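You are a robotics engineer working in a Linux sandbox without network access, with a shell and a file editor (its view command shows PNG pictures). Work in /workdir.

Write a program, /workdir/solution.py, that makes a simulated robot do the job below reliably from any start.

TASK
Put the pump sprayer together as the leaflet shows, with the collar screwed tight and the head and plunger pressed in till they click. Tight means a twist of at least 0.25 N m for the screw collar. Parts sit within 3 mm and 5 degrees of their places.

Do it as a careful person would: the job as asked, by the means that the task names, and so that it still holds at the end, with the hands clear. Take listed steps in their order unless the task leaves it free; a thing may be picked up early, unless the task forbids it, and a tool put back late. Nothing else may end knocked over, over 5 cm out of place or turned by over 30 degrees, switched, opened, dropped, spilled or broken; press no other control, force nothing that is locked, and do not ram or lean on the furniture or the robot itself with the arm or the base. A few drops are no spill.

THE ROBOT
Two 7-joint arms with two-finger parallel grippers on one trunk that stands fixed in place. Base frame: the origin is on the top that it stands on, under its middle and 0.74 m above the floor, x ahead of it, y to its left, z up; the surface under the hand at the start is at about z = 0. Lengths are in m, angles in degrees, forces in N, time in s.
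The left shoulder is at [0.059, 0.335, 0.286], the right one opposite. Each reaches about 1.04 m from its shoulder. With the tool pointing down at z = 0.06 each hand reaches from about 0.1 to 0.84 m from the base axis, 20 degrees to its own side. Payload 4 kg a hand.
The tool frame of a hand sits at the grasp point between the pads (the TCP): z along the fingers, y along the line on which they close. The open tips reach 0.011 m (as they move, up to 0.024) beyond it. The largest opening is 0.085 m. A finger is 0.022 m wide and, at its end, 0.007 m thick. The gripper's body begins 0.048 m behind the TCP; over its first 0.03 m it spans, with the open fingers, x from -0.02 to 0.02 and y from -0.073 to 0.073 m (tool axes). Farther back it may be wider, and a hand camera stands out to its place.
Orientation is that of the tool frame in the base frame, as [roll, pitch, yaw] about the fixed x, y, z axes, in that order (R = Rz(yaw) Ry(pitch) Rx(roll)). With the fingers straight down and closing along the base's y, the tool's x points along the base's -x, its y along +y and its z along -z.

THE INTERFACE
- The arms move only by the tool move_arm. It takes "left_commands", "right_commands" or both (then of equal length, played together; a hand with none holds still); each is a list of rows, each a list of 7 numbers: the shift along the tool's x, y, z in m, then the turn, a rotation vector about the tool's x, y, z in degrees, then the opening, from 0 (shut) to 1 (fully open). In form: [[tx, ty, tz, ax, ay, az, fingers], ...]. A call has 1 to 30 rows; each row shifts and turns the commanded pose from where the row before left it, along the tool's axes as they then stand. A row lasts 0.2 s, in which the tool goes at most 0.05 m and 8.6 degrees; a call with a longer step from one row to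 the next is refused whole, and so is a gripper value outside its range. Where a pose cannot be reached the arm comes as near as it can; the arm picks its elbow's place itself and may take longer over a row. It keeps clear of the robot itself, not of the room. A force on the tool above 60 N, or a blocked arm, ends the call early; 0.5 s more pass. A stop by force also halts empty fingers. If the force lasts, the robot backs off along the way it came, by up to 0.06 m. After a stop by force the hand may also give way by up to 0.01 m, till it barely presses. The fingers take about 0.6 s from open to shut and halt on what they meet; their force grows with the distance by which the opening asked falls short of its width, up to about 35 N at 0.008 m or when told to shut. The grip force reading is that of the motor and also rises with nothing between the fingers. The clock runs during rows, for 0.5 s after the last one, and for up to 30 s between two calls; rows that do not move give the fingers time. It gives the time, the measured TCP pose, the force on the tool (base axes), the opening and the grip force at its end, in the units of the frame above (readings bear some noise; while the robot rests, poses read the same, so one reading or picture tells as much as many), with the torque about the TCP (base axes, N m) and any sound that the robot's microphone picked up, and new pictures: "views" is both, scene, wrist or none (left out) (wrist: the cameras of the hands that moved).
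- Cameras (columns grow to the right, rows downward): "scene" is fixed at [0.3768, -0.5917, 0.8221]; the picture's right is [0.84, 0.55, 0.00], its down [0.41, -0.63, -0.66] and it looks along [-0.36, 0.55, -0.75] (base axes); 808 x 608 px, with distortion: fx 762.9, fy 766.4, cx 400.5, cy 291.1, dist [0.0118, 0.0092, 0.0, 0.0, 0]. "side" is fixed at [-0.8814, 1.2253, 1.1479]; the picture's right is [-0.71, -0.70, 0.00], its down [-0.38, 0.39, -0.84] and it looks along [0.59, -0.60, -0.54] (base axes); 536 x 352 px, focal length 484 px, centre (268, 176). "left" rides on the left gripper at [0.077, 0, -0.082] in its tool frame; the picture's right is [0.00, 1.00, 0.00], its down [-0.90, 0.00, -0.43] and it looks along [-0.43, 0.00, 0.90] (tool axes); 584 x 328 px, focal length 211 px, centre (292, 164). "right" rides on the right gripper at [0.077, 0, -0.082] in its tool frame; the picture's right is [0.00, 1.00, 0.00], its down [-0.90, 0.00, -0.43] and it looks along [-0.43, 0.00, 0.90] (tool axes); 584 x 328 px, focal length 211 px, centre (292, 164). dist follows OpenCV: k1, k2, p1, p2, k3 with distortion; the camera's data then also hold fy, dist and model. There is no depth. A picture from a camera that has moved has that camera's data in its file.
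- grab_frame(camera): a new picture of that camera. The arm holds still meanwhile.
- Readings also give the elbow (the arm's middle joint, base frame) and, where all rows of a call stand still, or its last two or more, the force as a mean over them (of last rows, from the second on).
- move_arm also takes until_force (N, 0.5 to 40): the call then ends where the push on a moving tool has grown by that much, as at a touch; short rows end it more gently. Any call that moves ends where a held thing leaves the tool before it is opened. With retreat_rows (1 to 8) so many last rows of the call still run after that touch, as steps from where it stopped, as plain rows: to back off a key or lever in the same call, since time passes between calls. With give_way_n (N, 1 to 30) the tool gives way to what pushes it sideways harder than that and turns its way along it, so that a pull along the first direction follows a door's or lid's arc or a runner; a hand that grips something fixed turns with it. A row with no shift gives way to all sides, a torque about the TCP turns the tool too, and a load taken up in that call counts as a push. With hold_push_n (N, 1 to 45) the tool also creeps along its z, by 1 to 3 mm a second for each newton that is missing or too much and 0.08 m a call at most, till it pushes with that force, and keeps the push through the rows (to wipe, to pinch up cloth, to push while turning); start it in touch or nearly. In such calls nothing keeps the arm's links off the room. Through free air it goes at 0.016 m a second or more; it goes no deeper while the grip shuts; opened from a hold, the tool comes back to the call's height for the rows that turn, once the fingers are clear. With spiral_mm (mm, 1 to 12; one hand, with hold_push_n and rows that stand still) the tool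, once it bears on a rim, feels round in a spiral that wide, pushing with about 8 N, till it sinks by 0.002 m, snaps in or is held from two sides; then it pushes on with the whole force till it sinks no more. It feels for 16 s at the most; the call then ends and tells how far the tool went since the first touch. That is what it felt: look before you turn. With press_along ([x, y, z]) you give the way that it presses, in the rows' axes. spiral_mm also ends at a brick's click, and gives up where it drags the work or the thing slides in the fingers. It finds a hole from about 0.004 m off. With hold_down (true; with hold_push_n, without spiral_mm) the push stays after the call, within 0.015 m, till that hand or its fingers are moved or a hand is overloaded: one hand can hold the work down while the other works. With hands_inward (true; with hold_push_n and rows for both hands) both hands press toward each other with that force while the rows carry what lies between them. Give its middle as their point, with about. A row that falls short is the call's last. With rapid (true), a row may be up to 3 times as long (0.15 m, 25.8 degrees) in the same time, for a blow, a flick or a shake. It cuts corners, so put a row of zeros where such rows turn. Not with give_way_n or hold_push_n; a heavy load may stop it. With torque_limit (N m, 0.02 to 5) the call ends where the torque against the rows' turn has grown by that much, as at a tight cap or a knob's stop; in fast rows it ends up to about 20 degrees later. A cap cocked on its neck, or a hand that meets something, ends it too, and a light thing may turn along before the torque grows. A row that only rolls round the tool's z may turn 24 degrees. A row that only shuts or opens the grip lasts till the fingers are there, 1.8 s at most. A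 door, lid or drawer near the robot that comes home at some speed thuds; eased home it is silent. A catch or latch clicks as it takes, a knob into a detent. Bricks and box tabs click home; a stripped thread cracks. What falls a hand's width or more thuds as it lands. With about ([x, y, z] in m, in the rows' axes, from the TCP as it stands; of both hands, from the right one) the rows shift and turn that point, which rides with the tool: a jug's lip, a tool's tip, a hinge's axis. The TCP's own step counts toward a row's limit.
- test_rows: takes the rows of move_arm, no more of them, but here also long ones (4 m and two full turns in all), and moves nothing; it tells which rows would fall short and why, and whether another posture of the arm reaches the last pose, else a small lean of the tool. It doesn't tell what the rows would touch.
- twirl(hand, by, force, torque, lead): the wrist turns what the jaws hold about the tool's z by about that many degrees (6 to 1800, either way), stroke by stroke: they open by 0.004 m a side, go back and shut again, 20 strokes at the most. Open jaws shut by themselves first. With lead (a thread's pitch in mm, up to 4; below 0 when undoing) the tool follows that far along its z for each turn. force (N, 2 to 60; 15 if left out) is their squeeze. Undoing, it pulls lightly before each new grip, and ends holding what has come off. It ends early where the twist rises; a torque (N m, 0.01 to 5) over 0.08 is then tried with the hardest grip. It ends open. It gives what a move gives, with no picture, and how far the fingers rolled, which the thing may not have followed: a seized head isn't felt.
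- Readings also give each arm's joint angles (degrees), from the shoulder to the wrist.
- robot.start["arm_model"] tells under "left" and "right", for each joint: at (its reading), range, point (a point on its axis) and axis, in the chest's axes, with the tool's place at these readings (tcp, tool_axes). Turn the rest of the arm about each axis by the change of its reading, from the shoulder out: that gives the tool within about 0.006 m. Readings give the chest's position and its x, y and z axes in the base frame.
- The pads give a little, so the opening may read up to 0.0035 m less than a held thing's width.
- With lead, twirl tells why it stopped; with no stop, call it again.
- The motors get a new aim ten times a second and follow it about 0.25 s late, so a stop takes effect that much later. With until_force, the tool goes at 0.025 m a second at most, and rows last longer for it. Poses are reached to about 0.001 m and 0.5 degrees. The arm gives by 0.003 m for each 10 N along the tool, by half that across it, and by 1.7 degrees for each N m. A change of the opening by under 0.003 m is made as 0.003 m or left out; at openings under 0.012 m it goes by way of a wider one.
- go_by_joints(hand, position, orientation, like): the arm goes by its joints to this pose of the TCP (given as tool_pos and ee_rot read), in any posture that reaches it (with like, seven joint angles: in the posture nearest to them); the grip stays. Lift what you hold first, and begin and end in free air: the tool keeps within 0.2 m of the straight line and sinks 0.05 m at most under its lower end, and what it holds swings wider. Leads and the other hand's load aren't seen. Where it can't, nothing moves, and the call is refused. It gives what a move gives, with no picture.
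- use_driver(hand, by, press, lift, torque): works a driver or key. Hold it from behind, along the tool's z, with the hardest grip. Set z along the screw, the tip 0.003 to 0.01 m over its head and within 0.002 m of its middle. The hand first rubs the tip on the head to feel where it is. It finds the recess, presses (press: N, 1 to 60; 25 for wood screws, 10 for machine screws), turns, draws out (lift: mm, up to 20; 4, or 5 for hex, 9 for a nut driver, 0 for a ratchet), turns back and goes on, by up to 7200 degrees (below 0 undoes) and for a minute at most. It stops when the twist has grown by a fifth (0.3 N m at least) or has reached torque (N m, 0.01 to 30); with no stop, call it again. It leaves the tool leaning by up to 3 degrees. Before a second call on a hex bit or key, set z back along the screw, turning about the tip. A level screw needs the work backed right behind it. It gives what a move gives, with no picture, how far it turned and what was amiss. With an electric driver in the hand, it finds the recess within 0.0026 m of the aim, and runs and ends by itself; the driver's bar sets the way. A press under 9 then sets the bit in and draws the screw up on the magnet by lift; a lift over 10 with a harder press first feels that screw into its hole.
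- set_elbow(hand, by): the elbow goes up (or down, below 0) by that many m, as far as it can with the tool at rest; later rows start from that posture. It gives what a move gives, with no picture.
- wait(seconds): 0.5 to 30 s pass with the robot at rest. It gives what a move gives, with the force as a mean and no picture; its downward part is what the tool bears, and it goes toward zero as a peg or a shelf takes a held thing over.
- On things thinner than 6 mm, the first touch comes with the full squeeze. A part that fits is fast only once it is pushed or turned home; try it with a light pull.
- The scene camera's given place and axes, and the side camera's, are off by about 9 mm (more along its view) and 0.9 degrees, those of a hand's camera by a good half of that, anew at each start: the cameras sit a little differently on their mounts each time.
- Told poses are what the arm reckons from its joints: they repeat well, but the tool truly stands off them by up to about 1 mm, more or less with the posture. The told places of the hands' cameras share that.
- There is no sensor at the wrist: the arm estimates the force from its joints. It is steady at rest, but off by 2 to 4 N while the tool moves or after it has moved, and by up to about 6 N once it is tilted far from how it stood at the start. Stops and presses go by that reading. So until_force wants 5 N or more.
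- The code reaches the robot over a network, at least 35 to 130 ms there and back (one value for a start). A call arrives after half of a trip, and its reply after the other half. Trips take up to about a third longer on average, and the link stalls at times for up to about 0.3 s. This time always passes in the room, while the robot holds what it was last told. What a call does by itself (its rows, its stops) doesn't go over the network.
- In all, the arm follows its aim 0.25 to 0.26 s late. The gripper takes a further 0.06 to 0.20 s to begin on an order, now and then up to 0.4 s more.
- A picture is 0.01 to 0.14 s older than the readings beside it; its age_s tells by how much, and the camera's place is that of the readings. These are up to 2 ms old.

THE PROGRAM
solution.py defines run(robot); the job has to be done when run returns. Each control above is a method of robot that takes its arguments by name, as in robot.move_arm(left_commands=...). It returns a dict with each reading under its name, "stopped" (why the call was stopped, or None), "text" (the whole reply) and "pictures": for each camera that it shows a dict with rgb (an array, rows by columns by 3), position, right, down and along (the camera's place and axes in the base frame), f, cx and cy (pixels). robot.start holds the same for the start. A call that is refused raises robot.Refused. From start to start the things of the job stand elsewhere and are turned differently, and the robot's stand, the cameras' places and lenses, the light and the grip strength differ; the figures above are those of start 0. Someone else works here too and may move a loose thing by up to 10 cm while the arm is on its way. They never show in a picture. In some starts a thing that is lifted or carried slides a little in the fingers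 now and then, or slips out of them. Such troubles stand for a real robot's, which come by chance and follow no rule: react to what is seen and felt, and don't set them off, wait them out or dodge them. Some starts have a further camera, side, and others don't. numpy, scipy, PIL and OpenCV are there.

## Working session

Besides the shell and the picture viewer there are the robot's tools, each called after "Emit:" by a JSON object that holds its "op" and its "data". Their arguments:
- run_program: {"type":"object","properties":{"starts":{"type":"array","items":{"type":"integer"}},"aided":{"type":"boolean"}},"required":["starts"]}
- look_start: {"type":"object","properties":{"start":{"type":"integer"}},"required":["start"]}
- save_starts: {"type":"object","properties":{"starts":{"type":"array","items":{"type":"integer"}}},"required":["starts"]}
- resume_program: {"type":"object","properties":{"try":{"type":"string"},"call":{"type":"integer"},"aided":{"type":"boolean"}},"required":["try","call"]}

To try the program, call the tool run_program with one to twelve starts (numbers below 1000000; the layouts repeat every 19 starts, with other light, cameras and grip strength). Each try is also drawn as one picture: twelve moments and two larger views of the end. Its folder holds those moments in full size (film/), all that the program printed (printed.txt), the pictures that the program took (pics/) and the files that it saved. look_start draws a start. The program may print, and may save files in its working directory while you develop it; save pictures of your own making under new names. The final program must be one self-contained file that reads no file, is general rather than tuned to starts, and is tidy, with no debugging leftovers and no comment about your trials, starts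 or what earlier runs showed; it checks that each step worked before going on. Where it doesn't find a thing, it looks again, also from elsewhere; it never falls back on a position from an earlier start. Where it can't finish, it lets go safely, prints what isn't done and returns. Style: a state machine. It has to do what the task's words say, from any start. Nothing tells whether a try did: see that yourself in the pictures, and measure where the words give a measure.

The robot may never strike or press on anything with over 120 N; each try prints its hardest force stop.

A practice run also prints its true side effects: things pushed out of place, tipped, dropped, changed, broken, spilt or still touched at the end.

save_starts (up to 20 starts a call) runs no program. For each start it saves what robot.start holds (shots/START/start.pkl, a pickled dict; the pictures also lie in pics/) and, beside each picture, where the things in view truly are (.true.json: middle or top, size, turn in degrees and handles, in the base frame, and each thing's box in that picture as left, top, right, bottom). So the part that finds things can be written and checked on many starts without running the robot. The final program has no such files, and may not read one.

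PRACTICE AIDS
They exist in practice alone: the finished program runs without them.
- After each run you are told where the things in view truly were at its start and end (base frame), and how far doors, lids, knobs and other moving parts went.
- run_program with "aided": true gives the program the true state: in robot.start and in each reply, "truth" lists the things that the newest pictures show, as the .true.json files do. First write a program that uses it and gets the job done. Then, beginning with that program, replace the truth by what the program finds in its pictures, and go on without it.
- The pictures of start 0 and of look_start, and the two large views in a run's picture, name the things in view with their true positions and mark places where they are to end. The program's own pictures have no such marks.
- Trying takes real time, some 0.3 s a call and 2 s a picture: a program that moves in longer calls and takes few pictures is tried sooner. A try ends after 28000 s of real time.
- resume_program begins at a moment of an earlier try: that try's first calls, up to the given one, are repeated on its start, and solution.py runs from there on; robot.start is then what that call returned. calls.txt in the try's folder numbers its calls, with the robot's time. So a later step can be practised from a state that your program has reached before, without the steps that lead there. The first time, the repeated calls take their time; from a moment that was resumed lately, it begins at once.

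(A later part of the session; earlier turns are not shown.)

```bash
cd /workdir && cat dev/p/60_machine*
```

```text
# ---------------------------------------------------------------- the state machine

LOOKOUTS = tuple(pointing_down((x, y, 0.36), heading) for x, y, heading in (
    (0.22, 0.0, 0), (0.2, 0.0, 150), (0.25, 0.17, 60), (0.25, -0.17, -60), (0.36, 0.0, -100), (0.36, 0.0, 100)))
RACK_TOP = [(Block("wood", (-1, -1, 0), (1, 1, 0.129)), frame())]
MOST_STATES = 120
REMEDIES = 2            # how often something is tried again before the part is taken afresh
SEATED = 0.0025         # how far a part may stand above its seat
LEVEL = 4.0             # how far it may be tilted there


class Assembly:
    """Each state is a method that does its work, checks it and returns the next state.

    survey -> calibrate_other_hand -> for each part: approach -> take -> lift -> carry -> fit -> check -> finish.
    From check a part may be pressed, tightened or loosened and is then checked again.
    A setback leads to recover, and from there to another try at the bottle or to a search for the part.
    """

    def __init__(self, robot):
        self.link = Link(robot)
        self.arms = [Arm(self.link, side) for side in ("left", "right")]
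        self.arm = self.arms[1]
        self.table = Table()
        self.necks = {}                 # the bottle's pose as each arm reckons it
        self.stores = {}                # where the parts waited at first
        self.close_views = []           # of the bottle by the arm at work, since it was last touched
        self.done = 0                   # how many parts are in place
        self.fast = set()               # the parts that have clicked home or are screwed tight
        self.handle = SEAL.handle       # where the part is taken,
        self.grasp = frame()            # with the tool at this pose in its frame,
        self.errand = self.carry        # and the state that follows once it is lifted
        self.blocked = []               # the arms and tool poses with which a part could not be taken
        self.taken = self.grip = None   # the held part in the tool's frame: as it was taken, and as last seen
        self.target = None              # the part's pose with its top face at the height of the neck
        self.remedies = 0               # tried since the part was last taken or let go

    def run(self):
        state, count = self.survey, 0
        while state:
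            count += 1
            ending = state in (self.give_up, self.finish)
            try:
                state = self.give_up if count > MOST_STATES and not ending else state()
            except Setback as setback:
                print(f"{state.__name__} ({self.part.name}): {setback}")
                if isinstance(setback, Blocked) and state in (self.approach, self.take):
                    self.blocked.append((self.arm, self.table[self.part.name] @ self.grasp))
                state = None if ending else self.recover
        left = ", ".join(part.name for part in STEPS[self.done:])
        print(f"Not done: {left}." if left else "The sprayer is assembled.")

    # ------------------------------------------------------------ what the states share

    @property
    def part(self):
        return STEPS[min(self.done, len(STEPS) - 1)]

    @property
    def holding(self):
        return self.grip is not None and self.arm.width > 0.3 * self.handle.width and self.arm.reading("grip_force") > 5

    def space(self, arm=None, without=None):
        """An arm's room; for the idle arm, as it will be once the arm at work is parked."""
        arm = arm or self.arm
        other = self.other(arm)
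        joints = other.chain.posture(other.rest) if other is self.arm else other.joints
        return Space(arm, other, joints, self.table, without)

    def other(self, arm):
        return self.arms[1 - self.arms.index(arm)]

    def use(self, arm):
        if arm is not self.arm:
            travel(self.space(), self.arm.rest)
            self.arm, self.close_views = arm, []
            if arm in self.necks:
                self.table["bottle"] = self.necks[arm]

    def look_for(self, name, finder, views, fewest=1):
        """Puts a thing on the map, looking from one place after another until the finder recognises it."""
        lookouts = [pose for pose in LOOKOUTS if self.arm.chain.posture(pose) is not None]
        while True:
            fit, pose = finder(views) if len(views) >= fewest else (0.0, None)
            if fit > SEEN:
                self.table[name] = pose
                return
            if not lookouts:
                raise Setback(f"the {name} is nowhere to be seen")
            self.arm.set_opening(FULL_OPENING)
            travel(self.space(), lookouts.pop(0))
            views.insert(0, self.arm.look())

    def circle(self, point, height, spins):
        """Views from over a point, as near to this height as there is room, with the hand turned to each angle."""
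        arm, space, views = self.arm, self.space(), []
        arm.set_opening(FULL_OPENING)
        for spin in sorted(spins, reverse=bool(arm.joints[6] < 0)):
            lowest = pointing_down((*point[:2], height), bearing(point - arm.chain.shoulder) + spin)
            for pose in (raised(lowest, up) for up in (0, 0.06, 0.12, 0.18)):
                if (way := space.reach(pose, FULL_OPENING, 0)) and way[1] > 0.005:
                    travel(space, pose)
                    views.append(arm.look())
                    break
        if len(views) < 2:
            raise Setback("there is no room to look at it")
        return views

    def sweep(self):
        axis = self.table["bottle"][:3, 3]
        return [view for height in (0.32, 0.2) for view in self.circle(axis, height, (-120, 0, 120))]

    def close_up(self):
        if not self.close_views:
            top = max(pose[2, 3] for pose in self.table.values() if gap(pose, self.table["bottle"]) < 0.03)
            self.close_views = self.circle(self.table["bottle"][:3, 3], top + 0.045, (-90, 90))
        return self.close_views

    def on_axis(self, name, height):
        """The upright pose on a thing's axis, so high over the neck, turned as the head has to be."""
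        return frame((*self.table[name][:2, 3], NECK_HEIGHT + height), self.table["nest"][:3, :3])

    def seat(self):
        return self.on_axis("bottle", COLLAR_TIGHT if self.part is COLLAR and COLLAR in self.fast else self.part.seat)

    def measure_host(self):
        """Measures the axis that the part goes on, as the arm at work reckons it; tells whether it was seen."""
        name = self.part.host
        pose, shifts = self.table[name], grid((0, 0.004, 5e-4), (1, 0.004, 5e-4))
        fit, pose = follow(self.close_up(), SHAPES[name], pose, frame(pose[:3, 3]), [shifts],
                           (0.003, 0.003, 0.001, 0, 0, 0), self.table.covers(name))
        if fit > SEEN:
            self.table[name] = pose
        return fit > SEEN

    def relocate(self, reach):
        """Looks at the part again and tells how far it is from where it was thought to be."""
        name = self.part.name
        fit, pose = locate(self.arm.look(), name, self.table[name], reach, self.table.covers(name))
        if fit < SEEN:
            raise Setback("it is not where it was last seen")
        shifted, self.table[name] = gap(pose, self.table[name]), pose
        return shifted

    def check_hold(self):
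        if not self.holding:
            raise Setback("it has slipped out of the fingers")

    def carry_to(self, goal):
        travel(self.space(without=self.part), goal, balls_at(self.part, self.grip))
        self.check_hold()

    def tool_at(self, height):
        """The tool's pose that has the held part's top face so high over the neck."""
        return raised(self.target, height) @ np.linalg.inv(self.grip)

    def hangs(self, pose):
        """Whether the part, at this pose, has yet to pass its last edge."""
        return pose[2, 3] - NECK_HEIGHT > self.part.gates[-1] - 0.005

    def is_fast(self):
        """Whether the part is screwed tight or has been heard to click home."""
        if self.part.clicks and any(word in sound for sound in self.link.sounds for word in ("snap", "click")):
            self.fast.add(self.part)
        self.link.sounds.clear()
        return self.part in self.fast

    def push_home(self, force, way=-UP):
        for _ in range(5):
            before = self.arm.pose[2, 3]
            self.arm.press(force, 8, way)
            if self.is_fast() or before - self.arm.pose[2, 3] < 0.001:
                break

    def let_go(self):
        self.grip = None
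        self.arm.set_opening(self.handle.opening)
        check_free(self.arm.rise(LOOK_HEIGHT))

    # ------------------------------------------------------------ the states

    def survey(self):
        """Finds everything on the table with one hand's camera, and calibrates that camera."""
        for arm in self.arms:
            check_free(arm.rise(max(0.0, 0.38 - arm.pose[2, 3])))
        self.use(self.other(self.arm))
        table, views = self.table, []
        table.clear()
        self.look_for("bottle", lambda views: search(views[:1], "bottle", [shift(z=NECK_HEIGHT)], []), views)
        views += self.sweep()
        table.update(calibrate(views, table, ["bottle"]))
        self.look_for("leaflet", find_leaflet, views)
        self.look_for("nest", lambda views: find_nest(views, table["bottle"], table.covers("nest")), views)
        for part in (SEAL, COLLAR, HEAD, PLUNGER, BARREL):
            covers = table.covers(part.name) + (RACK_TOP if part in (PLUNGER, BARREL) else [])
            cells = cells_near(table["plunger"], 0.1) if part is BARREL else CELLS
            stances = [shift(z=part.stored)]
            self.look_for(part.name, lambda views: search(views, part.name, stances, covers, cells), views)
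        plunger, barrel = table["plunger"][:3, 3], table["barrel"][:3, 3]
        table["rack"] = frame(plunger * (1, 1, 0)) @ turn("z", bearing(barrel - plunger))
        table["board"] = raised(table["head"], -HEAD.stored)
        table.update(calibrate(views, table, LANDMARKS))
        self.necks = {self.arm: table["bottle"]}
        return self.calibrate_other_hand

    def calibrate_other_hand(self):
        self.use(self.other(self.arm))
        self.table.update(calibrate(self.sweep(), self.table, LANDMARKS))
        self.necks[self.arm] = self.table["bottle"]
        self.stores = {part: self.table[part.name] for part in STEPS}
        return self.approach

    def search(self):
        """Looks for a part that has been moved or has slipped out of the fingers."""
        part, name = self.part, self.part.name
        covers = self.table.covers(name)

        def finder(views):
            stored = np.mean(sorted(locate(view, name, self.stores[part], 0.005, covers)[0] for view in views)[-2:])
            found = [(stored + DOUBT, self.stores[part]), sighting(views[:2], part, self.seat(), covers)]
            return highest(found if highest(found)[0] > SURE else [*found, search(views, name, part.rests, covers)])

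        self.look_for(name, finder, [], fewest=2)
        self.close_views = []
        if gap(self.table[name], self.table["bottle"]) < 0.02:
            return self.check
        fallen = self.table[name] is not self.stores[part] and (self.taken is not None or tilt(self.table[name]) > 1)
        return self.inspect if fallen else self.approach

    def inspect(self):
        """Looks closely at a part that has fallen, from several sides, to see how it lies."""
        part, name = self.part, self.part.name
        middle = middle_of(part, self.table[name])
        views = self.circle(np.clip(middle, (0.1, -0.4, 0), (0.4, 0.4, 0)), 0.13, (-120, 0, 120))
        fit, pose = find_fallen(views, part, self.table[name], self.table.covers(name))
        if fit < SEEN:
            raise Setback("it is not where it was last seen")
        self.table[name] = pose
        return self.approach

    def approach(self):
        """Chooses an arm and a grasp, and hovers over the part for a closer look."""
        part, place = self.part, self.table[self.part.name]
        spaces = [self.space(arm, part) for arm in self.arms]
        for arm, self.handle, self.grasp, direct in plans(spaces, self.arm, part, place, self.on_axis("bottle", 0)):
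            if all(arm is not other or angle_between(pose, place @ self.grasp) > 25 for other, pose in self.blocked):
                break
        else:
            self.blocked = []
            raise Setback("there is no way to take it")
        self.errand = self.carry if direct else self.lay_down
        self.use(arm)
        if part.host != "bottle" and not self.measure_host():
            print(f"approach ({part.name}): the {part.host} is not as it was left")
            self.done, self.close_views = self.done - 1, []
            return self.check
        self.arm.set_opening(self.handle.opening)
        travel(self.space(), raised(place @ self.grasp, LOOK_HEIGHT))
        return self.take if self.relocate(0.012) < 0.005 else self.approach

    def take(self):
        """Lowers the open fingers round the part, makes sure that it is still there and grips it."""
        part, arm = self.part, self.arm
        goal = self.table[part.name] @ self.grasp
        check_free(arm.line(raised(goal, 0.032), step=0.02))
        if arm.feel(goal, 10):
            raise Blocked("the fingers have met something")
        if self.relocate(0.005) > 0.003:
            raise Setback("it has moved")
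        arm.set_opening(0.0)
        self.taken = self.grip = self.handle.squared(np.linalg.inv(arm.pose) @ self.table[part.name])
        self.remedies = 0
        if not self.holding:
            raise Setback("the fingers closed on nothing")
        return self.lift

    def lift(self):
        """Draws the part straight up, feeling for the way out if its lower end catches under a rim."""
        arm, clear = self.arm, self.arm.pose[2, 3] + self.part.lift
        for _ in range(REMEDIES):
            caught = arm.feel(raised(arm.pose, clear - arm.pose[2, 3]), 12)
            self.check_hold()
            if not caught:
                return self.errand
            arm.press(8, 3, way=UP, spiral_mm=3)
        print(f"lift ({self.part.name}): it is caught")
        return self.put_back

    def lay_down(self):
        """Sets a part that lay awkwardly down on a free spot, so that it can be taken the right way."""
        arm = self.arm
        goal = best_laying(self.space(without=self.part), self.part, self.grip, self.handle.opening)
        if goal is None:
            raise Setback("there is no place to lay it down")
        self.carry_to(raised(goal, 0.04))
        arm.feel(goal, 6)
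        self.table[self.part.name] = arm.pose @ self.grip
        self.let_go()
        return self.inspect

    def carry(self):
        """Brings the part over the bottle and sees how it sits in the fingers there."""
        part, arm = self.part, self.arm
        self.target = best_placing(self.space(without=part), part, np.linalg.inv(self.grip),
                                   self.on_axis(part.host, 0), arm.joints[6])
        if self.target is None:
            raise Setback("there is no way to place it")
        self.carry_to(self.tool_at(part.gates[0] + 0.025))
        if part is not SEAL:
            fit, grip = track(arm.look(), part, self.taken)
            self.grip = grip if fit > SEEN else self.taken
        return self.fit

    def fit(self):
        """Lowers the part into its place, feeling for the hole if an edge catches, and pushes it home."""
        part, arm = self.part, self.arm
        self.close_views = []
        check_free(arm.line(self.tool_at(part.gates[0] + 0.012), step=0.007))
        for height in (*(gate + 0.004 for gate in part.gates), part.seat - 0.004):
            if part is COLLAR and height < part.gates[1]:
                self.target[:2, 3] = self.table["bottle"][:2, 3]    # once over the barrel, it has to meet the thread
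            if arm.feel(self.tool_at(height), 7):
                break
        self.check_hold()
        if part is not SEAL:
            for _ in part.gates:
                if self.hangs(arm.pose @ self.grip):
                    arm.press(part.push, 3, spiral_mm=4 * (1 + self.remedies))
            if self.hangs(arm.pose @ self.grip):
                raise Setback("it does not find its hole")
            proud = (arm.pose @ self.grip)[2, 3] - self.seat()[2, 3]
            if not self.is_fast() if part.clicks else proud > SEATED:
                self.push_home(part.push)
        self.table[part.name] = arm.pose @ self.grip
        self.remedies = 0
        self.let_go()
        return self.check

    def check(self):
        """Measures how the part sits on the bottle and decides what it still needs."""
        part, seat = self.part, self.seat()
        fit, pose = sighting(self.close_up(), part, seat, self.table.covers(part.name))
        if fit < SEEN:
            raise Setback("it is not on the bottle")
        self.table[part.name] = pose
        proud = pose[2, 3] - seat[2, 3]
        seated = proud < SEATED and tilt(pose) < LEVEL
        if self.is_fast():
            if part is COLLAR and not seated:
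                return self.loosen
        elif not seated or part.clicks:
            hanging = part is not SEAL and self.hangs(pose)
            return self.approach if hanging or self.remedies >= REMEDIES else self.press
        elif part is COLLAR:
            past_thread = proud < -0.006
            return self.approach if past_thread or self.remedies >= REMEDIES else self.tighten
        self.done, self.remedies, self.blocked, self.taken = self.done + 1, 0, [], None
        return self.approach if self.done < len(STEPS) else self.finish

    def press(self):
        """Presses on the part's top face with both fingertips, drawing a cocked part's high side in to the hole."""
        part, arm, top = self.part, self.arm, self.table[self.part.name]
        ahead = bearing(top[:3, 3] - arm.chain.shoulder)
        across = bearing(top[:3, 0]) if part is HEAD else bearing(top[:3, 2]) + 90
        width = part.handle.width - 0.013
        touch = pointing_down(top[:3, 3], ahead + wrapped(across - ahead, 180)) @ shift(z=-fingertip(width))
        self.remedies += 1
        self.close_views = []
        arm.set_opening(width)
        travel(self.space(), raised(touch, 0.03))
        arm.feel(raised(touch, -0.005), 6)
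        self.push_home(part.push * 4 / 3, unit(top[:3, 2] * (2, 2, -1)))
        arm.rise(0.04)
        return self.check

    def twirl_collar(self, degrees, calls):
        """Turns the collar stroke by stroke; tells whether the twist rose to the torque that was set."""
        arm, top = self.arm, self.table["collar"][:3, 3]
        goal = frame(top) @ COLLAR.handle.grasp(bearing(top - arm.chain.shoulder), 0)
        self.remedies += 1
        self.close_views = []
        self.handle = COLLAR.handle
        arm.set_opening(self.handle.opening)
        travel(self.space(), raised(goal, LOOK_HEIGHT))
        check_free(arm.line(raised(goal, 0.025), step=0.02))
        if arm.feel(goal, 10):
            raise Blocked("the fingers have met something")
        torque = TIGHTENING if degrees > 0 else 2 * TIGHTENING
        replies = (self.link.call("twirl", hand=arm.side, by=degrees, force=25, torque=torque,
                                  lead=math.copysign(THREAD_PITCH, degrees)) for _ in range(calls))
        tight = any("rose to the torque" in (reply["stopped"] or "") for reply in replies)
        self.let_go()
        return tight

    def tighten(self):
        if self.twirl_collar(1500, 3):
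            self.fast.add(COLLAR)
        return self.check

    def loosen(self):
        """Undoes a collar that went tight before it was down, so that its thread can start afresh."""
        self.twirl_collar(-720, 1)
        self.fast.remove(COLLAR)
        return self.check

    def recover(self):
        """Backs off after a setback and takes up the work from what the hand holds."""
        if not self.stores:
            return self.survey
        if not self.holding:
            self.let_go()
            return self.search
        held = self.arm.pose @ self.grip
        if gap(held, self.table["bottle"]) < 0.03:
            self.arm.feel(raised(self.arm.pose, NECK_HEIGHT + self.part.gates[0] + 0.025 - held[2, 3]), 20)
        self.remedies += 1
        return self.errand if self.remedies <= REMEDIES else self.put_back

    def put_back(self):
        """Returns the held part to where it was taken from."""
        arm, goal = self.arm, self.table[self.part.name] @ np.linalg.inv(self.grip)
        if gap(arm.pose, goal) > 0.015:
            self.carry_to(raised(goal, self.part.lift))
        if arm.feel(goal, 7) and arm.pose[2, 3] - goal[2, 3] > 0.01:
            arm.press(8, 3, spiral_mm=6)
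            arm.feel(raised(arm.pose, goal[2, 3] - arm.pose[2, 3]), 7)
        self.let_go()
        return self.search

    def give_up(self):
        if self.holding:
            self.put_back()
        else:
            self.let_go()
        return self.finish

    def finish(self):
        travel(self.space(), self.arm.rest)


def run(robot):
    Assembly(robot).run()
```

```bash
cd /workdir && cat dev/p/10_geometry.py dev/p/15_parts.py dev/p/20_arm.py
```

```text
"""Assembles the pump sprayer: seal, barrel, screw collar, head and plunger, in the leaflet's order.

Lengths are in metres, angles in degrees and poses are 4 x 4 matrices in the base frame.
A part's frame sits in the middle of its top face, with z up along its axis.
"""
import heapq
import itertools
import math
from dataclasses import dataclass

import cv2
import numpy as np
from scipy.optimize import least_squares
from scipy.spatial.transform import Rotation


class Setback(Exception):
    """A step did not work out; the state machine decides what to try next."""


class Blocked(Setback):
    """An arm could not go the way that was planned."""


# ---------------------------------------------------------------- geometry

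UP = np.array([0.0, 0.0, 1.0])


def frame(position=(0, 0, 0), axes=None):
    pose = np.eye(4)
    pose[:3, 3] = position
    if axes is not None:
        pose[:3, :3] = axes
    return pose


def shift(x=0.0, y=0.0, z=0.0):
    return frame((x, y, z))


def turn(axis, degrees):
    return frame(axes=Rotation.from_euler(axis, degrees, degrees=True).as_matrix())


def raised(pose, height):
    return shift(z=height) @ pose


def pointing_down(position, heading, lean=0.0):
    """A tool pose with the fingers down and the camera standing out toward the heading."""
    return frame(position) @ turn("z", heading) @ turn("x", 180) @ turn("y", lean)


def twisted(twist):
    """The pose for a shift and a rotation vector in degrees, or a stack of poses for rows of them."""
    poses = np.tile(np.eye(4), (*twist.shape[:-1], 1, 1))
    poses[..., :3, 3] = twist[..., :3]
    poses[..., :3, :3] = Rotation.from_rotvec(twist[..., 3:], degrees=True).as_matrix()
    return poses


def twist_of(pose):
    return np.r_[pose[:3, 3], Rotation.from_matrix(pose[:3, :3]).as_rotvec(degrees=True)]


def moved(pose, points):
    """Points carried by a pose, or by each of a stack of poses."""
    offset = pose[:3, 3] if pose.ndim == 2 else pose[:, None, :3, 3]
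    return np.asarray(points) @ np.swapaxes(pose[..., :3, :3], -1, -2) + offset


def bearing(vector):
    return math.degrees(math.atan2(vector[1], vector[0]))


def wrapped(angle, period=360.0):
    return (angle + period / 2) % period - period / 2


def unit(vectors):
    return vectors / np.linalg.norm(vectors, axis=-1, keepdims=True)


def tilt(poses):
    """The angle between the vertical and the z axis of a pose, or of each of a stack of poses."""
    return np.degrees(np.arccos(np.clip(poses[..., 2, 2], -1, 1)))


def angle_between(a, b):
    return float(np.linalg.norm(twist_of(np.linalg.inv(a) @ b)[3:]))


def gap(a, b):
    """The level distance between two poses."""
    return float(np.linalg.norm(a[:2, 3] - b[:2, 3]))


class Solids:
    """Boxes with rounded edges; a rod is such a box without width."""

    def __init__(self):
        self.poses, self.halves, self.radii = [], [], []

    def box(self, pose, low, high, radius=0.0):
        low, high = np.array(low, float), np.array(high, float)
        self.poses.append(pose @ frame((low + high) / 2))
        self.halves.append((high - low) / 2)
        self.radii.append(radius)

    def rod(self, start, end, radius):
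        along = np.subtract(end, start)
        axes = Rotation.align_vectors([along], [UP])[0].as_matrix()
        self.box(frame(start, axes), (0, 0, 0), (0, 0, np.linalg.norm(along)), radius)

    def distance(self, points):
        poses = np.array(self.poses)
        local = (points[None] - poses[:, None, :3, 3]) @ poses[:, :3, :3]
        beyond = np.abs(local) - np.array(self.halves)[:, None]
        each = np.linalg.norm(np.maximum(beyond, 0), axis=2) + np.minimum(beyond.max(2), 0)
        return (each - np.array(self.radii)[:, None]).min(0)


class Chain:
    """The kinematics of one arm, from the robot's own description (joint angles in radians)."""

    def __init__(self, model, chest):
        self.rest = np.radians(model["at"])
        self.limits = np.radians(model["range"])
        self.points = moved(chest, model["point"])
        self.axes = unit(np.array(model["axis"])) @ chest[:3, :3].T
        tool_axes = Rotation.from_matrix(np.array(model["tool_axes"]).T).as_matrix()
        self.tool = chest @ frame(model["tcp"], tool_axes)
        self.cross = np.cross(np.eye(3)[None], self.axes[:, None])
        self.shoulder = self.points[1]

    def forward(self, joints):
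        """The tool's pose, and a point on each joint's axis with that axis."""
        angles = (joints - self.rest)[:, None, None]
        turns = np.eye(3) + np.sin(angles) * self.cross + (1 - np.cos(angles)) * self.cross @ self.cross
        spin, offset = np.eye(3), np.zeros(3)
        points, axes = np.empty((7, 3)), np.empty((7, 3))
        for i in range(7):
            points[i], axes[i] = spin @ self.points[i] + offset, spin @ self.axes[i]
            spin = spin @ turns[i]
            offset = points[i] - spin @ self.points[i]
        return frame(offset, spin) @ self.tool, points, axes

    def solve(self, goal, seed):
        """Joint angles for a pose, with the upper arm's roll as in the seed; None if out of reach."""
        joints = np.array(seed, float)
        for _ in range(50):
            pose, points, axes = self.forward(joints)
            twist = cv2.Rodrigues(goal[:3, :3] @ pose[:3, :3].T)[0].ravel()
            error = np.r_[goal[:3, 3] - pose[:3, 3], 0.3 * twist, 0.1 * (seed[2] - joints[2])]
            if np.abs(error).max() < 2e-4:
                joints = wrapped(joints, 2 * np.pi)
                spare = np.minimum(joints - self.limits[:, 0], self.limits[:, 1] - joints)
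                straight = joints[3] < math.radians(15)
                return None if straight or spare.min() < math.radians(3) else joints
            slope = np.vstack([np.cross(axes, pose[:3, 3] - points).T, 0.3 * axes.T, 0.1 * np.eye(7)[2]])
            step = np.linalg.solve(slope.T @ slope + 1e-5 * np.eye(7), slope.T @ error)
            joints += step * min(1.0, 0.4 / np.abs(step).max())
        return None

    def posture(self, goal):
        """The plain elbow-up posture for a pose, or None."""
        wrist = moved(goal, (0, 0, -WRIST_TO_TOOL))
        swing = math.radians(bearing(wrist - self.shoulder)) * np.sign(self.axes[0, 2])
        seed = np.array([swing, 0.4, 0.0, 1.6, 0.0, 1.1, 0.0])
        seed[6] = math.radians(wrapped(bearing(self.forward(seed)[0][:3, 0]) - bearing(goal[:3, 0])))
        return self.solve(goal, seed)


# ---------------------------------------------------------------- the hand's shape

WRIST_TO_TOOL = 0.309
FULL_OPENING = 0.085


def fingertip(width):
    """How far the fingertips reach beyond the tool point at this opening."""
    return math.sqrt(0.057 ** 2 - (width / 2 - 0.005) ** 2) - 0.0326


def finger_balls(width):
    """The fingers as rows of x, y, z and radius in the tool frame."""
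    return np.array([(x, side * (width / 2 + 0.006), fingertip(width) - back, 0.0075)
                     for side in (-1, 1) for x in (-0.005, 0.005) for back in (0.0075, 0.019, 0.031)])


def hand_balls(width):
    """The rest of the hand: linkage, palm, wrist and camera."""
    balls = [(0, 0, -back, 0.042) for back in (0.115, 0.145, 0.175, 0.205, 0.24, 0.275)]
    balls += [(0.083, 0, -0.094, 0.023), (0.055, 0, -0.112, 0.016)]
    balls += [(-0.044, 0, -0.09, 0.022), (-0.044, 0, -0.11, 0.022)]
    for side in (-1, 1):
        balls += [(0, side * (width / 2 + 0.02), fingertip(width) - 0.05, 0.018),
                  (0, side * 0.053, -0.055, 0.02), (0, side * 0.053, -0.078, 0.02),
                  (0, side * 0.015, -0.072, 0.028), (0.06, side * 0.028, -0.153, 0.026)]
    return np.array(balls)


def link_balls(points):
    """The upper arm and the forearm, given the points on the joints' axes."""
    shoulder, elbow, wrist = points[1], points[3], points[5]
    balls = [(*(shoulder + (elbow - shoulder) * s), 0.05) for s in np.linspace(0.3, 0.9, 5)]
    balls += [(*(elbow + (wrist - elbow) * s), 0.048) for s in np.linspace(0.2, 0.8, 4)]
    return np.array(balls + [(*elbow, 0.07), (*wrist, 0.06)])


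def clearance(solids, poses, balls):
    """The least distance between the solids and balls that ride on a pose, or on each of many poses."""
    centres = moved(poses, balls[:, :3])
    return (solids.distance(centres.reshape(-1, 3)).reshape(centres.shape[:-1]) - balls[:, 3]).min(-1)



# ---------------------------------------------------------------- the parts

@dataclass(frozen=True, eq=False)
class Handle:
    """A round place where the fingers can close on a part."""
    pose: np.ndarray    # its middle in the part's frame, with z along its axis
    width: float
    bite: float         # how far the fingertips reach past its middle
    leans: range = range(-70, 71, 5)    # of the tool against its axis
    headings: range = range(0, 360, 5)

    @property
    def opening(self):
        return self.width + 0.022

    def grasp(self, heading, lean):
        """The tool's pose in the part's frame."""
        middle = (0, 0, 0.005 * abs(math.sin(math.radians(lean))))
        return self.pose @ pointing_down(middle, heading, lean) @ shift(z=self.bite - fingertip(self.width))

    def squared(self, grip):
        """The part's pose in the tool frame once the pads have centred this place and lie flat on it."""
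        held, between_pads = grip @ self.pose, (1, 0, 1)
        spin = Rotation.align_vectors([held[:3, 2] * between_pads], [held[:3, 2]])[0].as_matrix()
        return frame(held[:3, 3] * between_pads, spin @ held[:3, :3]) @ np.linalg.inv(self.pose)


@dataclass(frozen=True, eq=False)
class Part:
    name: str
    host: str           # the thing on whose axis it goes
    handle: Handle      # by which it is put in
    spare: Handle       # by which it can be moved when it has fallen
    stored: float       # the height of the top face where it waits
    lift: float         # how far it has to rise to come free
    gates: tuple        # heights of the top face over the neck at which an edge has to find a hole
    seat: float         # the height of the top face over the neck when it is in place
    push: float         # the force that takes it home
    balls: tuple        # its shape, as rows of x, y, z and radius
    rests: tuple        # the ways to rest on the table, the handiest first
    clicks: bool = False


def resting(height, tip=0.0, roll=0.0):
    return shift(z=height) @ turn("y", tip) @ turn("x", roll)


CROSSWISE = (*range(-120, -59, 10), *range(60, 121, 10))
LANCE = resting(-0.0122, tip=90)

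SEAL = Part("seal", "bottle", Handle(shift(z=-0.003), 0.040, 0.005), Handle(resting(-0.009, 180), 0.030, 0.004),
            stored=0.012, lift=0.04, gates=(0.012,), seat=0.004, push=8.0,
            balls=((0, 0, -0.012, 0.02),),
            rests=(resting(0.012), resting(0, 180), resting(0.02, 90)))
BARREL = Part("barrel", "bottle", Handle(shift(z=-0.016), 0.024, 0.012), Handle(shift(z=-0.07), 0.025, 0.008, CROSSWISE),
              stored=0.170, lift=0.135, gates=(0.160, 0.106), seat=0.044, push=10.0,
              balls=((0, 0, -0.012, 0.013), (0, 0, -0.038, 0.02), (0, 0, -0.065, 0.013), (0, 0, -0.09, 0.013),
                     (0, 0, -0.12, 0.008), (0, 0, -0.148, 0.008), (0, 0, -0.16, 0.008)),
              rests=(resting(0.024, 83.4), resting(0.072, 64), resting(0.112, 46), resting(0.013, 100)))
COLLAR = Part("collar", "barrel", Handle(shift(z=-0.009), 0.052, 0.008), Handle(resting(-0.013, 180), 0.052, 0.008),
              stored=0.022, lift=0.04, gates=(0.066, 0.047, 0.030), seat=0.021, push=8.0,
              balls=((0, 0, -0.018, 0.028),),
              rests=(resting(0.022), resting(0, 180), resting(0.026, 90)))
HEAD = Part("head", "barrel", Handle(shift(z=-0.012), 0.038, 0.011, headings=(0, 180)),
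            Handle(LANCE @ shift(z=0.034), 0.011, 0.006, CROSSWISE),
            stored=0.040, lift=0.05, gates=(0.075,), seat=0.044, push=30.0, clicks=True,
            balls=((0, 0, -0.018, 0.021), (-0.035, 0, -0.013, 0.014), (-0.06, 0, -0.013, 0.014),
                   (-0.083, 0, -0.013, 0.014), (0.035, 0, -0.013, 0.01), (0.06, 0, -0.013, 0.01),
                   (0.086, 0, -0.013, 0.01)),
            rests=(resting(0.031), resting(0.019, roll=90), resting(0.019, roll=-90), resting(0, roll=180)))
PLUNGER = Part("plunger", "head", Handle(shift(z=-0.009), 0.034, 0.009), Handle(shift(z=-0.055), 0.008, 0.006, CROSSWISE),
               stored=0.158, lift=0.11, gates=(0.162,), seat=0.072, push=25.0, clicks=True,
               balls=((0, 0, -0.016, 0.018), (0, 0, -0.05, 0.011), (0, 0, -0.08, 0.011), (0, 0, -0.108, 0.011)),
               rests=(resting(0.018, 84.9), resting(0.118), resting(0.056, 65), resting(0.084, 47), resting(0.016, 102)))
STEPS = (SEAL, BARREL, COLLAR, HEAD, PLUNGER)

NECK_HEIGHT = 0.129
COLLAR_TIGHT = 0.012    # the collar's top over the neck once it is screwed down
THREAD_PITCH = 3.0      # mm
TIGHTENING = 0.4        # N m


def balls_at(part, pose):
    balls = np.array(part.balls)
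    return np.c_[moved(pose, balls[:, :3]), balls[:, 3]]


def middle_of(part, pose):
    return balls_at(part, pose)[:, :3].mean(0)

# ---------------------------------------------------------------- moving the arms

class Link:
    """The robot's controls, its latest readings and the sounds that it has heard."""

    def __init__(self, robot):
        self.robot = robot
        self.readings = robot.start
        self.sounds = []

    def call(self, control, **arguments):
        try:
            reply = getattr(self.robot, control)(**arguments)
        except self.robot.Refused as refusal:
            raise Blocked(f"{control} was refused: {refusal}") from refusal
        if "left_tool_pos" in reply:
            self.readings = reply
        if reply.get("heard"):
            self.sounds.append(str(reply["heard"]))
        return reply


class Arm:
    """One arm with its gripper: readings and plain moves."""

    def __init__(self, link, side):
        start = link.readings
        self.link, self.side = link, side
        self.chain = Chain(start["arm_model"][side], frame(start["chest position"], np.array(start["chest axes"]).T))
        self.opening = FULL_OPENING
        self.camera = None
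        outward = np.sign(self.chain.shoulder[1])
        self.rest = pointing_down((0.3, 0.6 * outward, 0.38), 45 * outward)

    def reading(self, name):
        return self.link.readings[f"{self.side}_{name}"]

    @property
    def pose(self):
        return frame(self.reading("tool_pos")) @ turn("xyz", self.reading("ee_rot"))

    @property
    def joints(self):
        return np.radians(self.reading("joint angles"))

    @property
    def width(self):
        return self.reading("gripper_width")

    def rows(self, start, goal, step=0.04):
        way = goal[:3, 3] - start[:3, 3]
        spin = Rotation.from_matrix(start[:3, :3].T @ goal[:3, :3]).as_rotvec()
        count = max(1, math.ceil(np.linalg.norm(way) / step), math.ceil(math.degrees(np.linalg.norm(spin)) / 8))
        axes = [start[:3, :3] @ Rotation.from_rotvec(spin * i / count).as_matrix() for i in range(count)]
        return [[*(a.T @ way / count), *np.degrees(spin / count)] for a in axes]

    def commands(self, rows):
        fingers = min(1.0, self.opening / FULL_OPENING)
        return {f"{self.side}_commands": [[*map(float, row), fingers] for row in rows]}

    def move(self, rows, **options):
        for first in range(0, len(rows), 30):
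            reply = self.link.call("move_arm", **self.commands(rows[first:first + 30]), **options)
            if any("out of reach" in key for key in reply):
                raise Blocked(f"the {self.side} arm fell short")
            if reply["stopped"]:
                break
        return reply

    def line(self, goal, step=0.04, **options):
        return self.move(self.rows(self.pose, goal, step), **options)

    def pause(self, rows=1, **options):
        return self.move([[0] * 6] * rows, **options)

    def set_opening(self, width):
        self.opening = width
        return self.pause(2)

    def rise(self, height):
        return self.line(raised(self.pose, height), step=0.02)

    def feel(self, goal, force):
        """Goes slowly toward a pose; tells whether something stopped the tool on the way."""
        return bool(self.line(goal, step=0.005, until_force=force)["stopped"])

    def press(self, force, rows, way=-UP, **options):
        return self.pause(rows, hold_push_n=force, press_along=(way @ self.pose[:3, :3]).tolist(), **options)

    def look(self):
        picture = self.pause(views="wrist")["pictures"][self.side]
        self.camera = self.camera or Camera(picture, self.pose)
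        return View(picture, self.camera, self.pose, self.width)

    def swing(self, goal, joints):
        """Turns the joints evenly to a posture, or has the tool trace that path if the robot will not."""
        angles = Rotation.from_matrix(goal[:3, :3]).as_euler("xyz", degrees=True)
        try:
            return self.link.call("go_by_joints", hand=self.side, position=goal[:3, 3].tolist(),
                                  orientation=angles.tolist(), like=np.degrees(joints).tolist())
        except Blocked:
            between = [self.chain.forward(each)[0] for each in np.linspace(self.joints, joints, 9)[1:-1]]
            path = [self.pose, *between, goal]
            return self.move([row for start, end in zip(path, path[1:]) for row in self.rows(start, end, 0.03)])
```

```bash
cd /workdir && cat dev/p/30_plan.py dev/p/40_shapes.py
```

```text
# ---------------------------------------------------------------- planning

LOOK_HEIGHT = 0.06
SPOTS = np.array([(x, y, 0.0) for x in np.arange(0.12, 0.37, 0.06) for y in np.arange(-0.24, 0.25, 0.06)])
ATTITUDES = np.array([pointing_down((0, 0, 0), 0, lean) @ turn("x", roll)
                      for lean in range(-40, 66, 5) for roll in range(-40, 41, 5) if abs(roll) + abs(lean) / 2 <= 40])


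class Table(dict):
    """The poses of the things that have been seen, by name."""

    def covers(self, without):
        """The bodies that may hide a thing from a camera, each with its pose."""
        return [(body, pose) for name, pose in self.items() if name != without for body in SHAPES.get(name, ())]

    def solids(self, without=None):
        solids = Solids()
        solids.box(frame(), (0.68, -1, 0), (1, 1, 1))
        if "bottle" in self:
            solids.box(self["bottle"], (0, 0, -0.1), (0, 0, -0.057), 0.046)
            solids.box(self["bottle"], (0, 0, -0.03), (0, 0, -0.018), 0.02)
        if "nest" in self:
            solids.box(self["nest"], (-0.07, -0.07, -NECK_HEIGHT), (0.07, 0.07, -0.12))
            solids.box(self["nest"], (-0.056, -0.056, -NECK_HEIGHT), (0.056, 0.056, -0.1))
        if "rack" in self:
            solids.box(self["rack"], (-0.046, -0.033, 0), (0.102, 0.033, 0.13))
        if "board" in self:
            solids.box(self["board"], (-0.093, -0.03, 0), (0.034, 0.03, 0.009))
        if "leaflet" in self:
            solids.box(self["leaflet"] @ turn("y", 30), (0, -0.22, 0), (0.1, 0.22, 0.32))
        for part in STEPS:
            if part.name in self and part is not without:
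                for *centre, radius in part.balls:
                    solids.box(self[part.name], centre, centre, radius)
        return solids


class Space:
    """The room that one arm has to move in."""

    def __init__(self, arm, other_arm, other_joints, table, without=None):
        self.arm = arm
        self.things = table.solids(without)
        self.things.box(frame(), (-0.09, -0.03, 0), (0.067, 0.03, 0.102))
        self.body = Solids()
        self.body.rod((0, 0, 0), (0, 0, 0.03), 0.047)
        self.body.rod((0.005, 0, 0.1), (-0.27, 0, 1.0), 0.018)
        for each in (arm, other_arm):
            self.body.rod(each.chain.shoulder * (1, 1, 0), each.chain.shoulder, 0.05)
        points = other_arm.chain.forward(other_joints)[1]
        for joint in (1, 3):
            self.body.rod(points[joint], points[joint + 2], 0.055)
        room = np.minimum(self.things.distance(SPOTS), self.body.distance(SPOTS))
        self.free_spots = SPOTS[np.argsort(-room)[:4]]
        self.things.box(frame(), (-1, -1, -0.1), (1, 1, 0))

    def spare(self, poses, width, joints=None, load=None, caution=0.0):
        """The least room left, beyond the safety margins, with the tool at a pose or at each of many."""
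        fingers, hand = finger_balls(width), hand_balls(width)
        if load is not None:
            hand = np.r_[hand, load]
        tips = clearance(self.things, poses, fingers) - 0.0015      # they may come close to what lies below them
        spare = np.min([np.where(tips < 0, tips, clearance(self.things, raised(poses, 0.01), fingers) - 0.001 - 2 * caution),
                        clearance(self.things, poses, hand) - 0.005 - caution,
                        clearance(self.body, poses, np.r_[fingers, hand]) - 0.011], axis=0)
        if joints is not None:
            links = link_balls(self.arm.chain.forward(joints)[1])
            spare = min(spare, *(clearance(solids, frame(), links) - 0.01 for solids in (self.things, self.body)))
        return spare

    def reach(self, pose, width, rise):
        """The postures at a pose and straight above it, with the least room on the way; None if out of reach."""
        postures = [self.arm.chain.posture(pose)]
        poses = [raised(pose, height) for height in np.linspace(0, rise, 4)]
        for each in poses[1:]:
            if postures[-1] is not None:
                postures.append(self.arm.chain.solve(each, postures[-1]))
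        if postures[-1] is None:
            return None
        return postures, min(self.spare(each, width, joints) for each, joints in zip(poses, postures))

    def free_between(self, start, end, width, load):
        steps = max(2, math.ceil(math.degrees(np.abs(end - start)[:6].max()) / 2),
                    math.ceil(math.degrees(abs(end[6] - start[6])) / 8))
        return all(self.spare(self.arm.chain.forward(joints)[0], width, joints, load, caution=0.012) > 0
                   for joints in np.linspace(start, end, steps))

    def gateways(self, pose, joints, width, load):
        """Poses near this one that a straight move reaches, as (distance, pose, posture)."""
        inward = unit((np.array([0.25, 0.0, 0.0]) - pose[:3, 3]) * (1, 1, 0) + (1e-6, 0, 0))
        found = [(0.0, pose, joints)]
        for direction in (UP, -pose[:3, 2], unit(UP + inward)):
            posture = joints
            for distance in np.arange(0.02, 0.31, 0.02):
                gate = frame(direction * distance) @ pose
                posture = self.arm.chain.solve(gate, posture)
                if posture is None or (direction is not UP and self.spare(gate, width, posture, load) < 0):
                    break
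                if round(distance * 100) % 6 == 4:
                    found.append((distance + 0.05 * (direction is not UP), gate, posture))
        return found

    def route(self, joints, goal, width, load):
        """A straight move out, a swing of the joints and a straight move in; None if there is none."""
        posture = self.arm.chain.posture(goal)
        if posture is None:
            return None
        exits = self.gateways(self.arm.chain.forward(joints)[0], joints, width, load)
        entries = self.gateways(goal, posture, width, load)
        for out, into in sorted(itertools.product(exits, entries), key=lambda pair: pair[0][0] + pair[1][0]):
            if self.free_between(out[2], into[2], width, load):
                return out, into
        return None


def strain(postures):
    """A cost for postures close to the limits of the elbow and the wrist."""
    angles = np.degrees(postures)
    return (max(0, angles[:, 3].max() - 137) / 8 + max(0, 50 - angles[:, 3].min()) / 20
            + max(0, np.abs(angles[:, 6]).max() - 120) / 100)


def crowding(spare):
    return 200 * max(0.0, 0.012 - spare)


def travel(space, goal, load=None, detour=True):
    """Takes the tool to a pose in free air, clear of everything known.

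    The arm picks its own elbow in a straight move, so the way is planned afresh after each one.
    """
    arm = space.arm
    for _ in range(4):
        route = space.route(arm.joints, goal, arm.width, load)
        if route is None:
            break
        (way_out, exit_pose, _), (way_in, entry_pose, posture) = route
        if way_out:
            check_free(arm.line(exit_pose))
            continue
        check_free(arm.swing(entry_pose, posture))
        if way_in:
            check_free(arm.line(goal, step=0.03))
        return
    if not detour:
        raise Blocked(f"the {arm.side} arm has no free way")
    middle = np.array([0.25, 0.0, 0.38])
    travel(space, pointing_down(middle, bearing(middle - arm.chain.shoulder)), load, detour=False)
    travel(space, goal, load, detour=False)


def check_free(reply):
    if reply["stopped"]:
        raise Blocked(f"a move was cut short: {reply['stopped']}")
    return reply


def best_placing(space, part, grasp, target, wrist):
    """The target of a held part, turned about the bottle's axis to suit the arm; None if there is no way."""
    options = []
    for spin in range(0, 360, 20) if part is not HEAD else (0,):
        turned = target @ turn("z", spin)
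        way = space.reach(raised(turned, part.seat) @ grasp, part.handle.opening,
                          max(part.gates[0] - part.seat + 0.02, LOOK_HEIGHT))
        if way and way[1] >= 0:
            postures, spare = way
            options.append((strain(postures) + crowding(spare) + abs(postures[-1][6] - wrist) / 10, turned))
    return min(options, key=lambda option: option[0], default=(0, None))[1]


def upset(part, grips):
    """How far a held part would be from its handiest way to rest, for each of the hand's attitudes over the table."""
    return np.abs(tilt(ATTITUDES @ grips[..., None, :, :]) - tilt(part.rests[0])) + (180 - tilt(ATTITUDES)) / 10


def best_laying(space, part, grip, opening):
    """The tool's pose that sets a held part down on a free spot as handily as it can; None if there is none."""
    for attitude in ATTITUDES[np.argsort(upset(part, grip))]:
        balls = balls_at(part, attitude @ grip)
        over_spot = frame((*-balls[:, :2].mean(0), 0.003 - (balls[:, 2] - balls[:, 3]).min())) @ attitude
        poses = np.array([frame(spot) @ turn("z", heading) @ over_spot
                          for spot in space.free_spots for heading in range(0, 360, 30)])
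        for pose in poses[space.spare(poses, opening) >= 0]:
            way = space.reach(pose, opening, LOOK_HEIGHT)
            if way and way[1] >= 0 and strain(way[0]) < 1:
                return pose
    return None


def grasps(spaces, busy_arm, part, place, handles, bother):
    """The ways in which an arm can take a part, as (space, handle, grasp, wrist angle), the easiest first.

    The function bother rates a stack of grasps by how well they suit what comes next.
    """
    queue, order = [], itertools.count()
    for handle, space in itertools.product(handles, spaces):
        candidates = np.array([handle.grasp(*angles) for angles in itertools.product(handle.headings, handle.leans)])
        costs = bother(candidates) + 0.5 * (space.arm is not busy_arm)
        spares = np.min([space.spare(raised(place, up) @ candidates, handle.opening) for up in (0, 0.03)], axis=0)
        queue += [(cost + crowding(spare), next(order), cost, space, handle, grasp, None)
                  for cost, spare, grasp in zip(costs, spares, candidates) if spare >= 0]
    heapq.heapify(queue)
    while queue:
        _, number, cost, space, handle, grasp, wrist = heapq.heappop(queue)
        if wrist is not None:
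            yield space, handle, grasp, wrist
        elif (way := space.reach(place @ grasp, handle.opening, max(part.lift, LOOK_HEIGHT))) and way[1] >= 0:
            postures, spare = way
            total = cost + crowding(spare) + strain(postures) + abs(postures[0][6]) / 20
            heapq.heappush(queue, (total, number, cost, space, handle, grasp, postures[-1][6]))


def plans(spaces, busy_arm, part, place, target):
    """Ways to take a part, as (arm, handle, grasp, direct): to put it in directly, or else to lay it down first."""
    def slant(candidates):
        angle = 180 - np.minimum(tilt(candidates), tilt(place @ candidates))
        return angle / 10 + 0.3 * (angle > 1) + 0.2 * (candidates[:, 2, 0] < -0.01)

    def remainder(candidates):
        return upset(part, np.linalg.inv(candidates)).min(1) / 10 + (180 - tilt(place @ candidates)) / 30

    for space, handle, grasp, wrist in grasps(spaces, busy_arm, part, place, [part.handle], slant):
        if best_placing(space, part, grasp, target, wrist) is not None:
            yield space.arm, handle, grasp, True
    for space, handle, grasp, _ in grasps(spaces, busy_arm, part, place, [part.spare], remainder):
        if best_laying(space, part, np.linalg.inv(grasp), handle.opening) is not None:
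            yield space.arm, handle, grasp, False


# ---------------------------------------------------------------- what things look like

EDGE_SPACING = 0.002


def circle(radius, height, spacing):
    """Points round a level circle, and the tangents there."""
    angles = np.linspace(0, 2 * np.pi, max(12, round(2 * np.pi * radius / spacing)), endpoint=False)
    outward = np.c_[np.cos(angles), np.sin(angles), 0 * angles]
    return radius * outward + height * UP, np.cross(UP, outward)


def segment(start, end, spacing):
    """Points along a straight line, and the tangents there."""
    count = min(60, max(1, round(np.linalg.norm(end - start) / spacing)))
    return start + np.outer((np.arange(count) + 0.5) / count, end - start), np.tile(unit(end - start), (count, 1))


def crossing(start, way, low, high):
    """The shares of their way at which rays enter and leave the space between two planes."""
    way = np.where(np.abs(way) < 1e-9, 1e-9, way)
    return np.sort([(low - start) / way, (high - start) / way], axis=0)


class Body:
    """A simple solid of one colour. With rounded edges it is a smaller core grown by that rounding."""

    def __init__(self, colour, rounding, pose):
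        self.colour, self.rounding, self.pose = colour, rounding, pose

    def contour(self, eye):
        """Points on the edges that the body shows to an eye, and the tangents there."""
        points, tangents = map(np.vstack, zip(*self.edges(eye)))
        if not self.rounding:
            seen = ~self.hides(points, eye, -2e-4)
            return points[seen], tangents[seen]
        outward = unit(np.cross(tangents, eye - points))
        outward *= np.sign(((points - points.mean(0)) * outward).sum(1, keepdims=True))
        outermost = (points * outward).sum(1) > (outward @ points.T).max(1) - 1e-4
        return (points + self.rounding * outward)[outermost], tangents[outermost]


class Drum(Body):
    """A cylinder about its own z axis, hollow if it has a bore."""

    def __init__(self, colour, radius, top, bottom, bore=0.0, rounding=0.0, pose=frame()):
        super().__init__(colour, rounding, pose)
        self.radius, self.top, self.bottom, self.bore = radius - rounding, top - rounding, bottom + rounding, bore

    def edges(self, eye):
        near, far = sorted((self.top, self.bottom), key=lambda height: abs(eye[2] - height))
        curves = [circle(self.radius, height, EDGE_SPACING) for height in (near, far)]
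        if self.bore:
            curves.append(circle(self.bore, near, EDGE_SPACING))
        if math.hypot(*eye[:2]) > 1.5 * self.radius:
            spread = math.degrees(math.acos(self.radius / math.hypot(*eye[:2])))
            for side in (-1, 1):
                ends = moved(turn("z", bearing(eye) + side * spread), [(self.radius, 0, near), (self.radius, 0, far)])
                curves.append(segment(*ends, 2 * EDGE_SPACING))
        return curves

    def skin(self):
        ends = [((self.radius + self.bore) / 2, height) for height in (self.top, self.bottom)]
        walls = [(self.radius, height) for height in np.linspace(self.top, self.bottom, 4)[1:3]]
        return np.vstack([circle(radius, height, 0.008)[0] for radius, height in ends + walls])

    def hides(self, points, eye, margin):
        way = eye - points
        a, b = (way[:, :2] ** 2).sum(1) + 1e-12, (points[:, :2] * way[:, :2]).sum(1)

        def within(radius):
            root = np.sqrt(np.maximum(b ** 2 - a * ((points[:, :2] ** 2).sum(1) - radius ** 2), 0))
            return (-b - root) / a, (-b + root) / a

        level = crossing(points[:, 2], way[:, 2], self.bottom - margin, self.top + margin)
        wall, hole = within(self.radius + margin), within(self.bore and self.bore - margin)
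        enter, leave = np.maximum(np.maximum(level[0], wall[0]), 0), np.minimum(np.minimum(level[1], wall[1]), 1)
        return (enter < leave) & ((enter < hole[0]) | (leave > hole[1]))


class Block(Body):
    """A box between two corners."""

    def __init__(self, colour, low, high, rounding=0.0, pose=frame()):
        super().__init__(colour, rounding, pose)
        self.low, self.high = np.add(low, rounding), np.subtract(high, rounding)

    def edges(self, eye):
        return [segment(np.array(corner), np.where(np.arange(3) == axis, self.high, corner), EDGE_SPACING)
                for corner in itertools.product(*zip(self.low, self.high)) for axis in range(3)
                if corner[axis] == self.low[axis] and self.high[axis] - self.low[axis] > 0.005]

    def skin(self):
        ticks = (0, 0.06, 0.35, 0.65, 0.94, 1)
        shares = [share for share in itertools.product(ticks, repeat=3) if share.count(0) + share.count(1) == 1]
        return self.low + np.array(shares) * (self.high - self.low)

    def hides(self, points, eye, margin):
        enter, leave = crossing(points, eye - points, self.low - margin, self.high + margin)
        return np.maximum(enter.max(1), 0) < np.minimum(leave.min(1), 1)


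SHAPES = {
    "leaflet": (Block("white", (0, -0.212, 0), (0.003, 0.212, 0.305), pose=turn("y", 30)),),
    "rack": (Block("wood", (-0.046, -0.033, 0), (0.102, 0.033, 0.129)),),
    "nest": (Block("wood", (-0.07, -0.07, -0.129), (0.07, 0.07, -0.121)),),
    "bottle": (Drum("white", 0.0203, 0, -0.024, bore=0.0155), Drum("white", 0.0462, -0.022, -0.124, rounding=0.027)),
    "seal": (Drum("red", 0.0202, 0, -0.003, bore=0.0131), Drum("red", 0.015, -0.003, -0.012, bore=0.0131)),
    "barrel": (Drum("grey", 0.0115, 0, -0.0365, bore=0.0091), Drum("grey", 0.0198, -0.0362, -0.0384),
               Drum("grey", 0.0126, -0.038, -0.102), Drum("grey", 0.003, -0.102, -0.157)),
    "collar": (Drum("dark", 0.0261, 0, -0.0216, bore=0.021), Drum("dark", 0.022, -0.0001, -0.003, bore=0.0129)),
    "head": (Drum("green", 0.0189, 0, -0.029, bore=0.0119),
             Block("green", (-0.0916, -0.0107, -0.02), (-0.017, 0.0107, -0.0038), rounding=0.006),
             Block("dark", (-0.0573, -0.0067, -0.0069), (-0.0268, 0.0067, 0.0002), rounding=0.003),
             Drum("green", 0.0056, 0.072, 0.016, pose=LANCE), Drum("yellow", 0.0075, 0.0848, 0.0717, pose=LANCE)),
    "plunger": (Drum("yellow", 0.0169, 0, -0.0187, rounding=0.004), Drum("dark", 0.0137, -0.018, -0.0263),
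                Drum("grey", 0.0042, -0.026, -0.107), Drum("red", 0.0084, -0.1058, -0.1146, rounding=0.001)),
}


def finger_blocks(width):
    """The fingers and their linkage in the tool frame, a little oversize."""
    tip = fingertip(width)
    return [Block("dark", low, high, pose=turn("z", side)) for side in (0, 180) for low, high in (
        ((-0.013, width / 2 - 0.0005, tip - 0.045), (0.013, width / 2 + 0.011, tip + 0.002)),
        ((-0.018, width / 2 + 0.006, -0.09), (0.018, width / 2 + 0.026, tip - 0.02)),
        ((-0.022, width / 2 + 0.002, -0.09), (0.022, width / 2 + 0.036, tip - 0.042)))]
```

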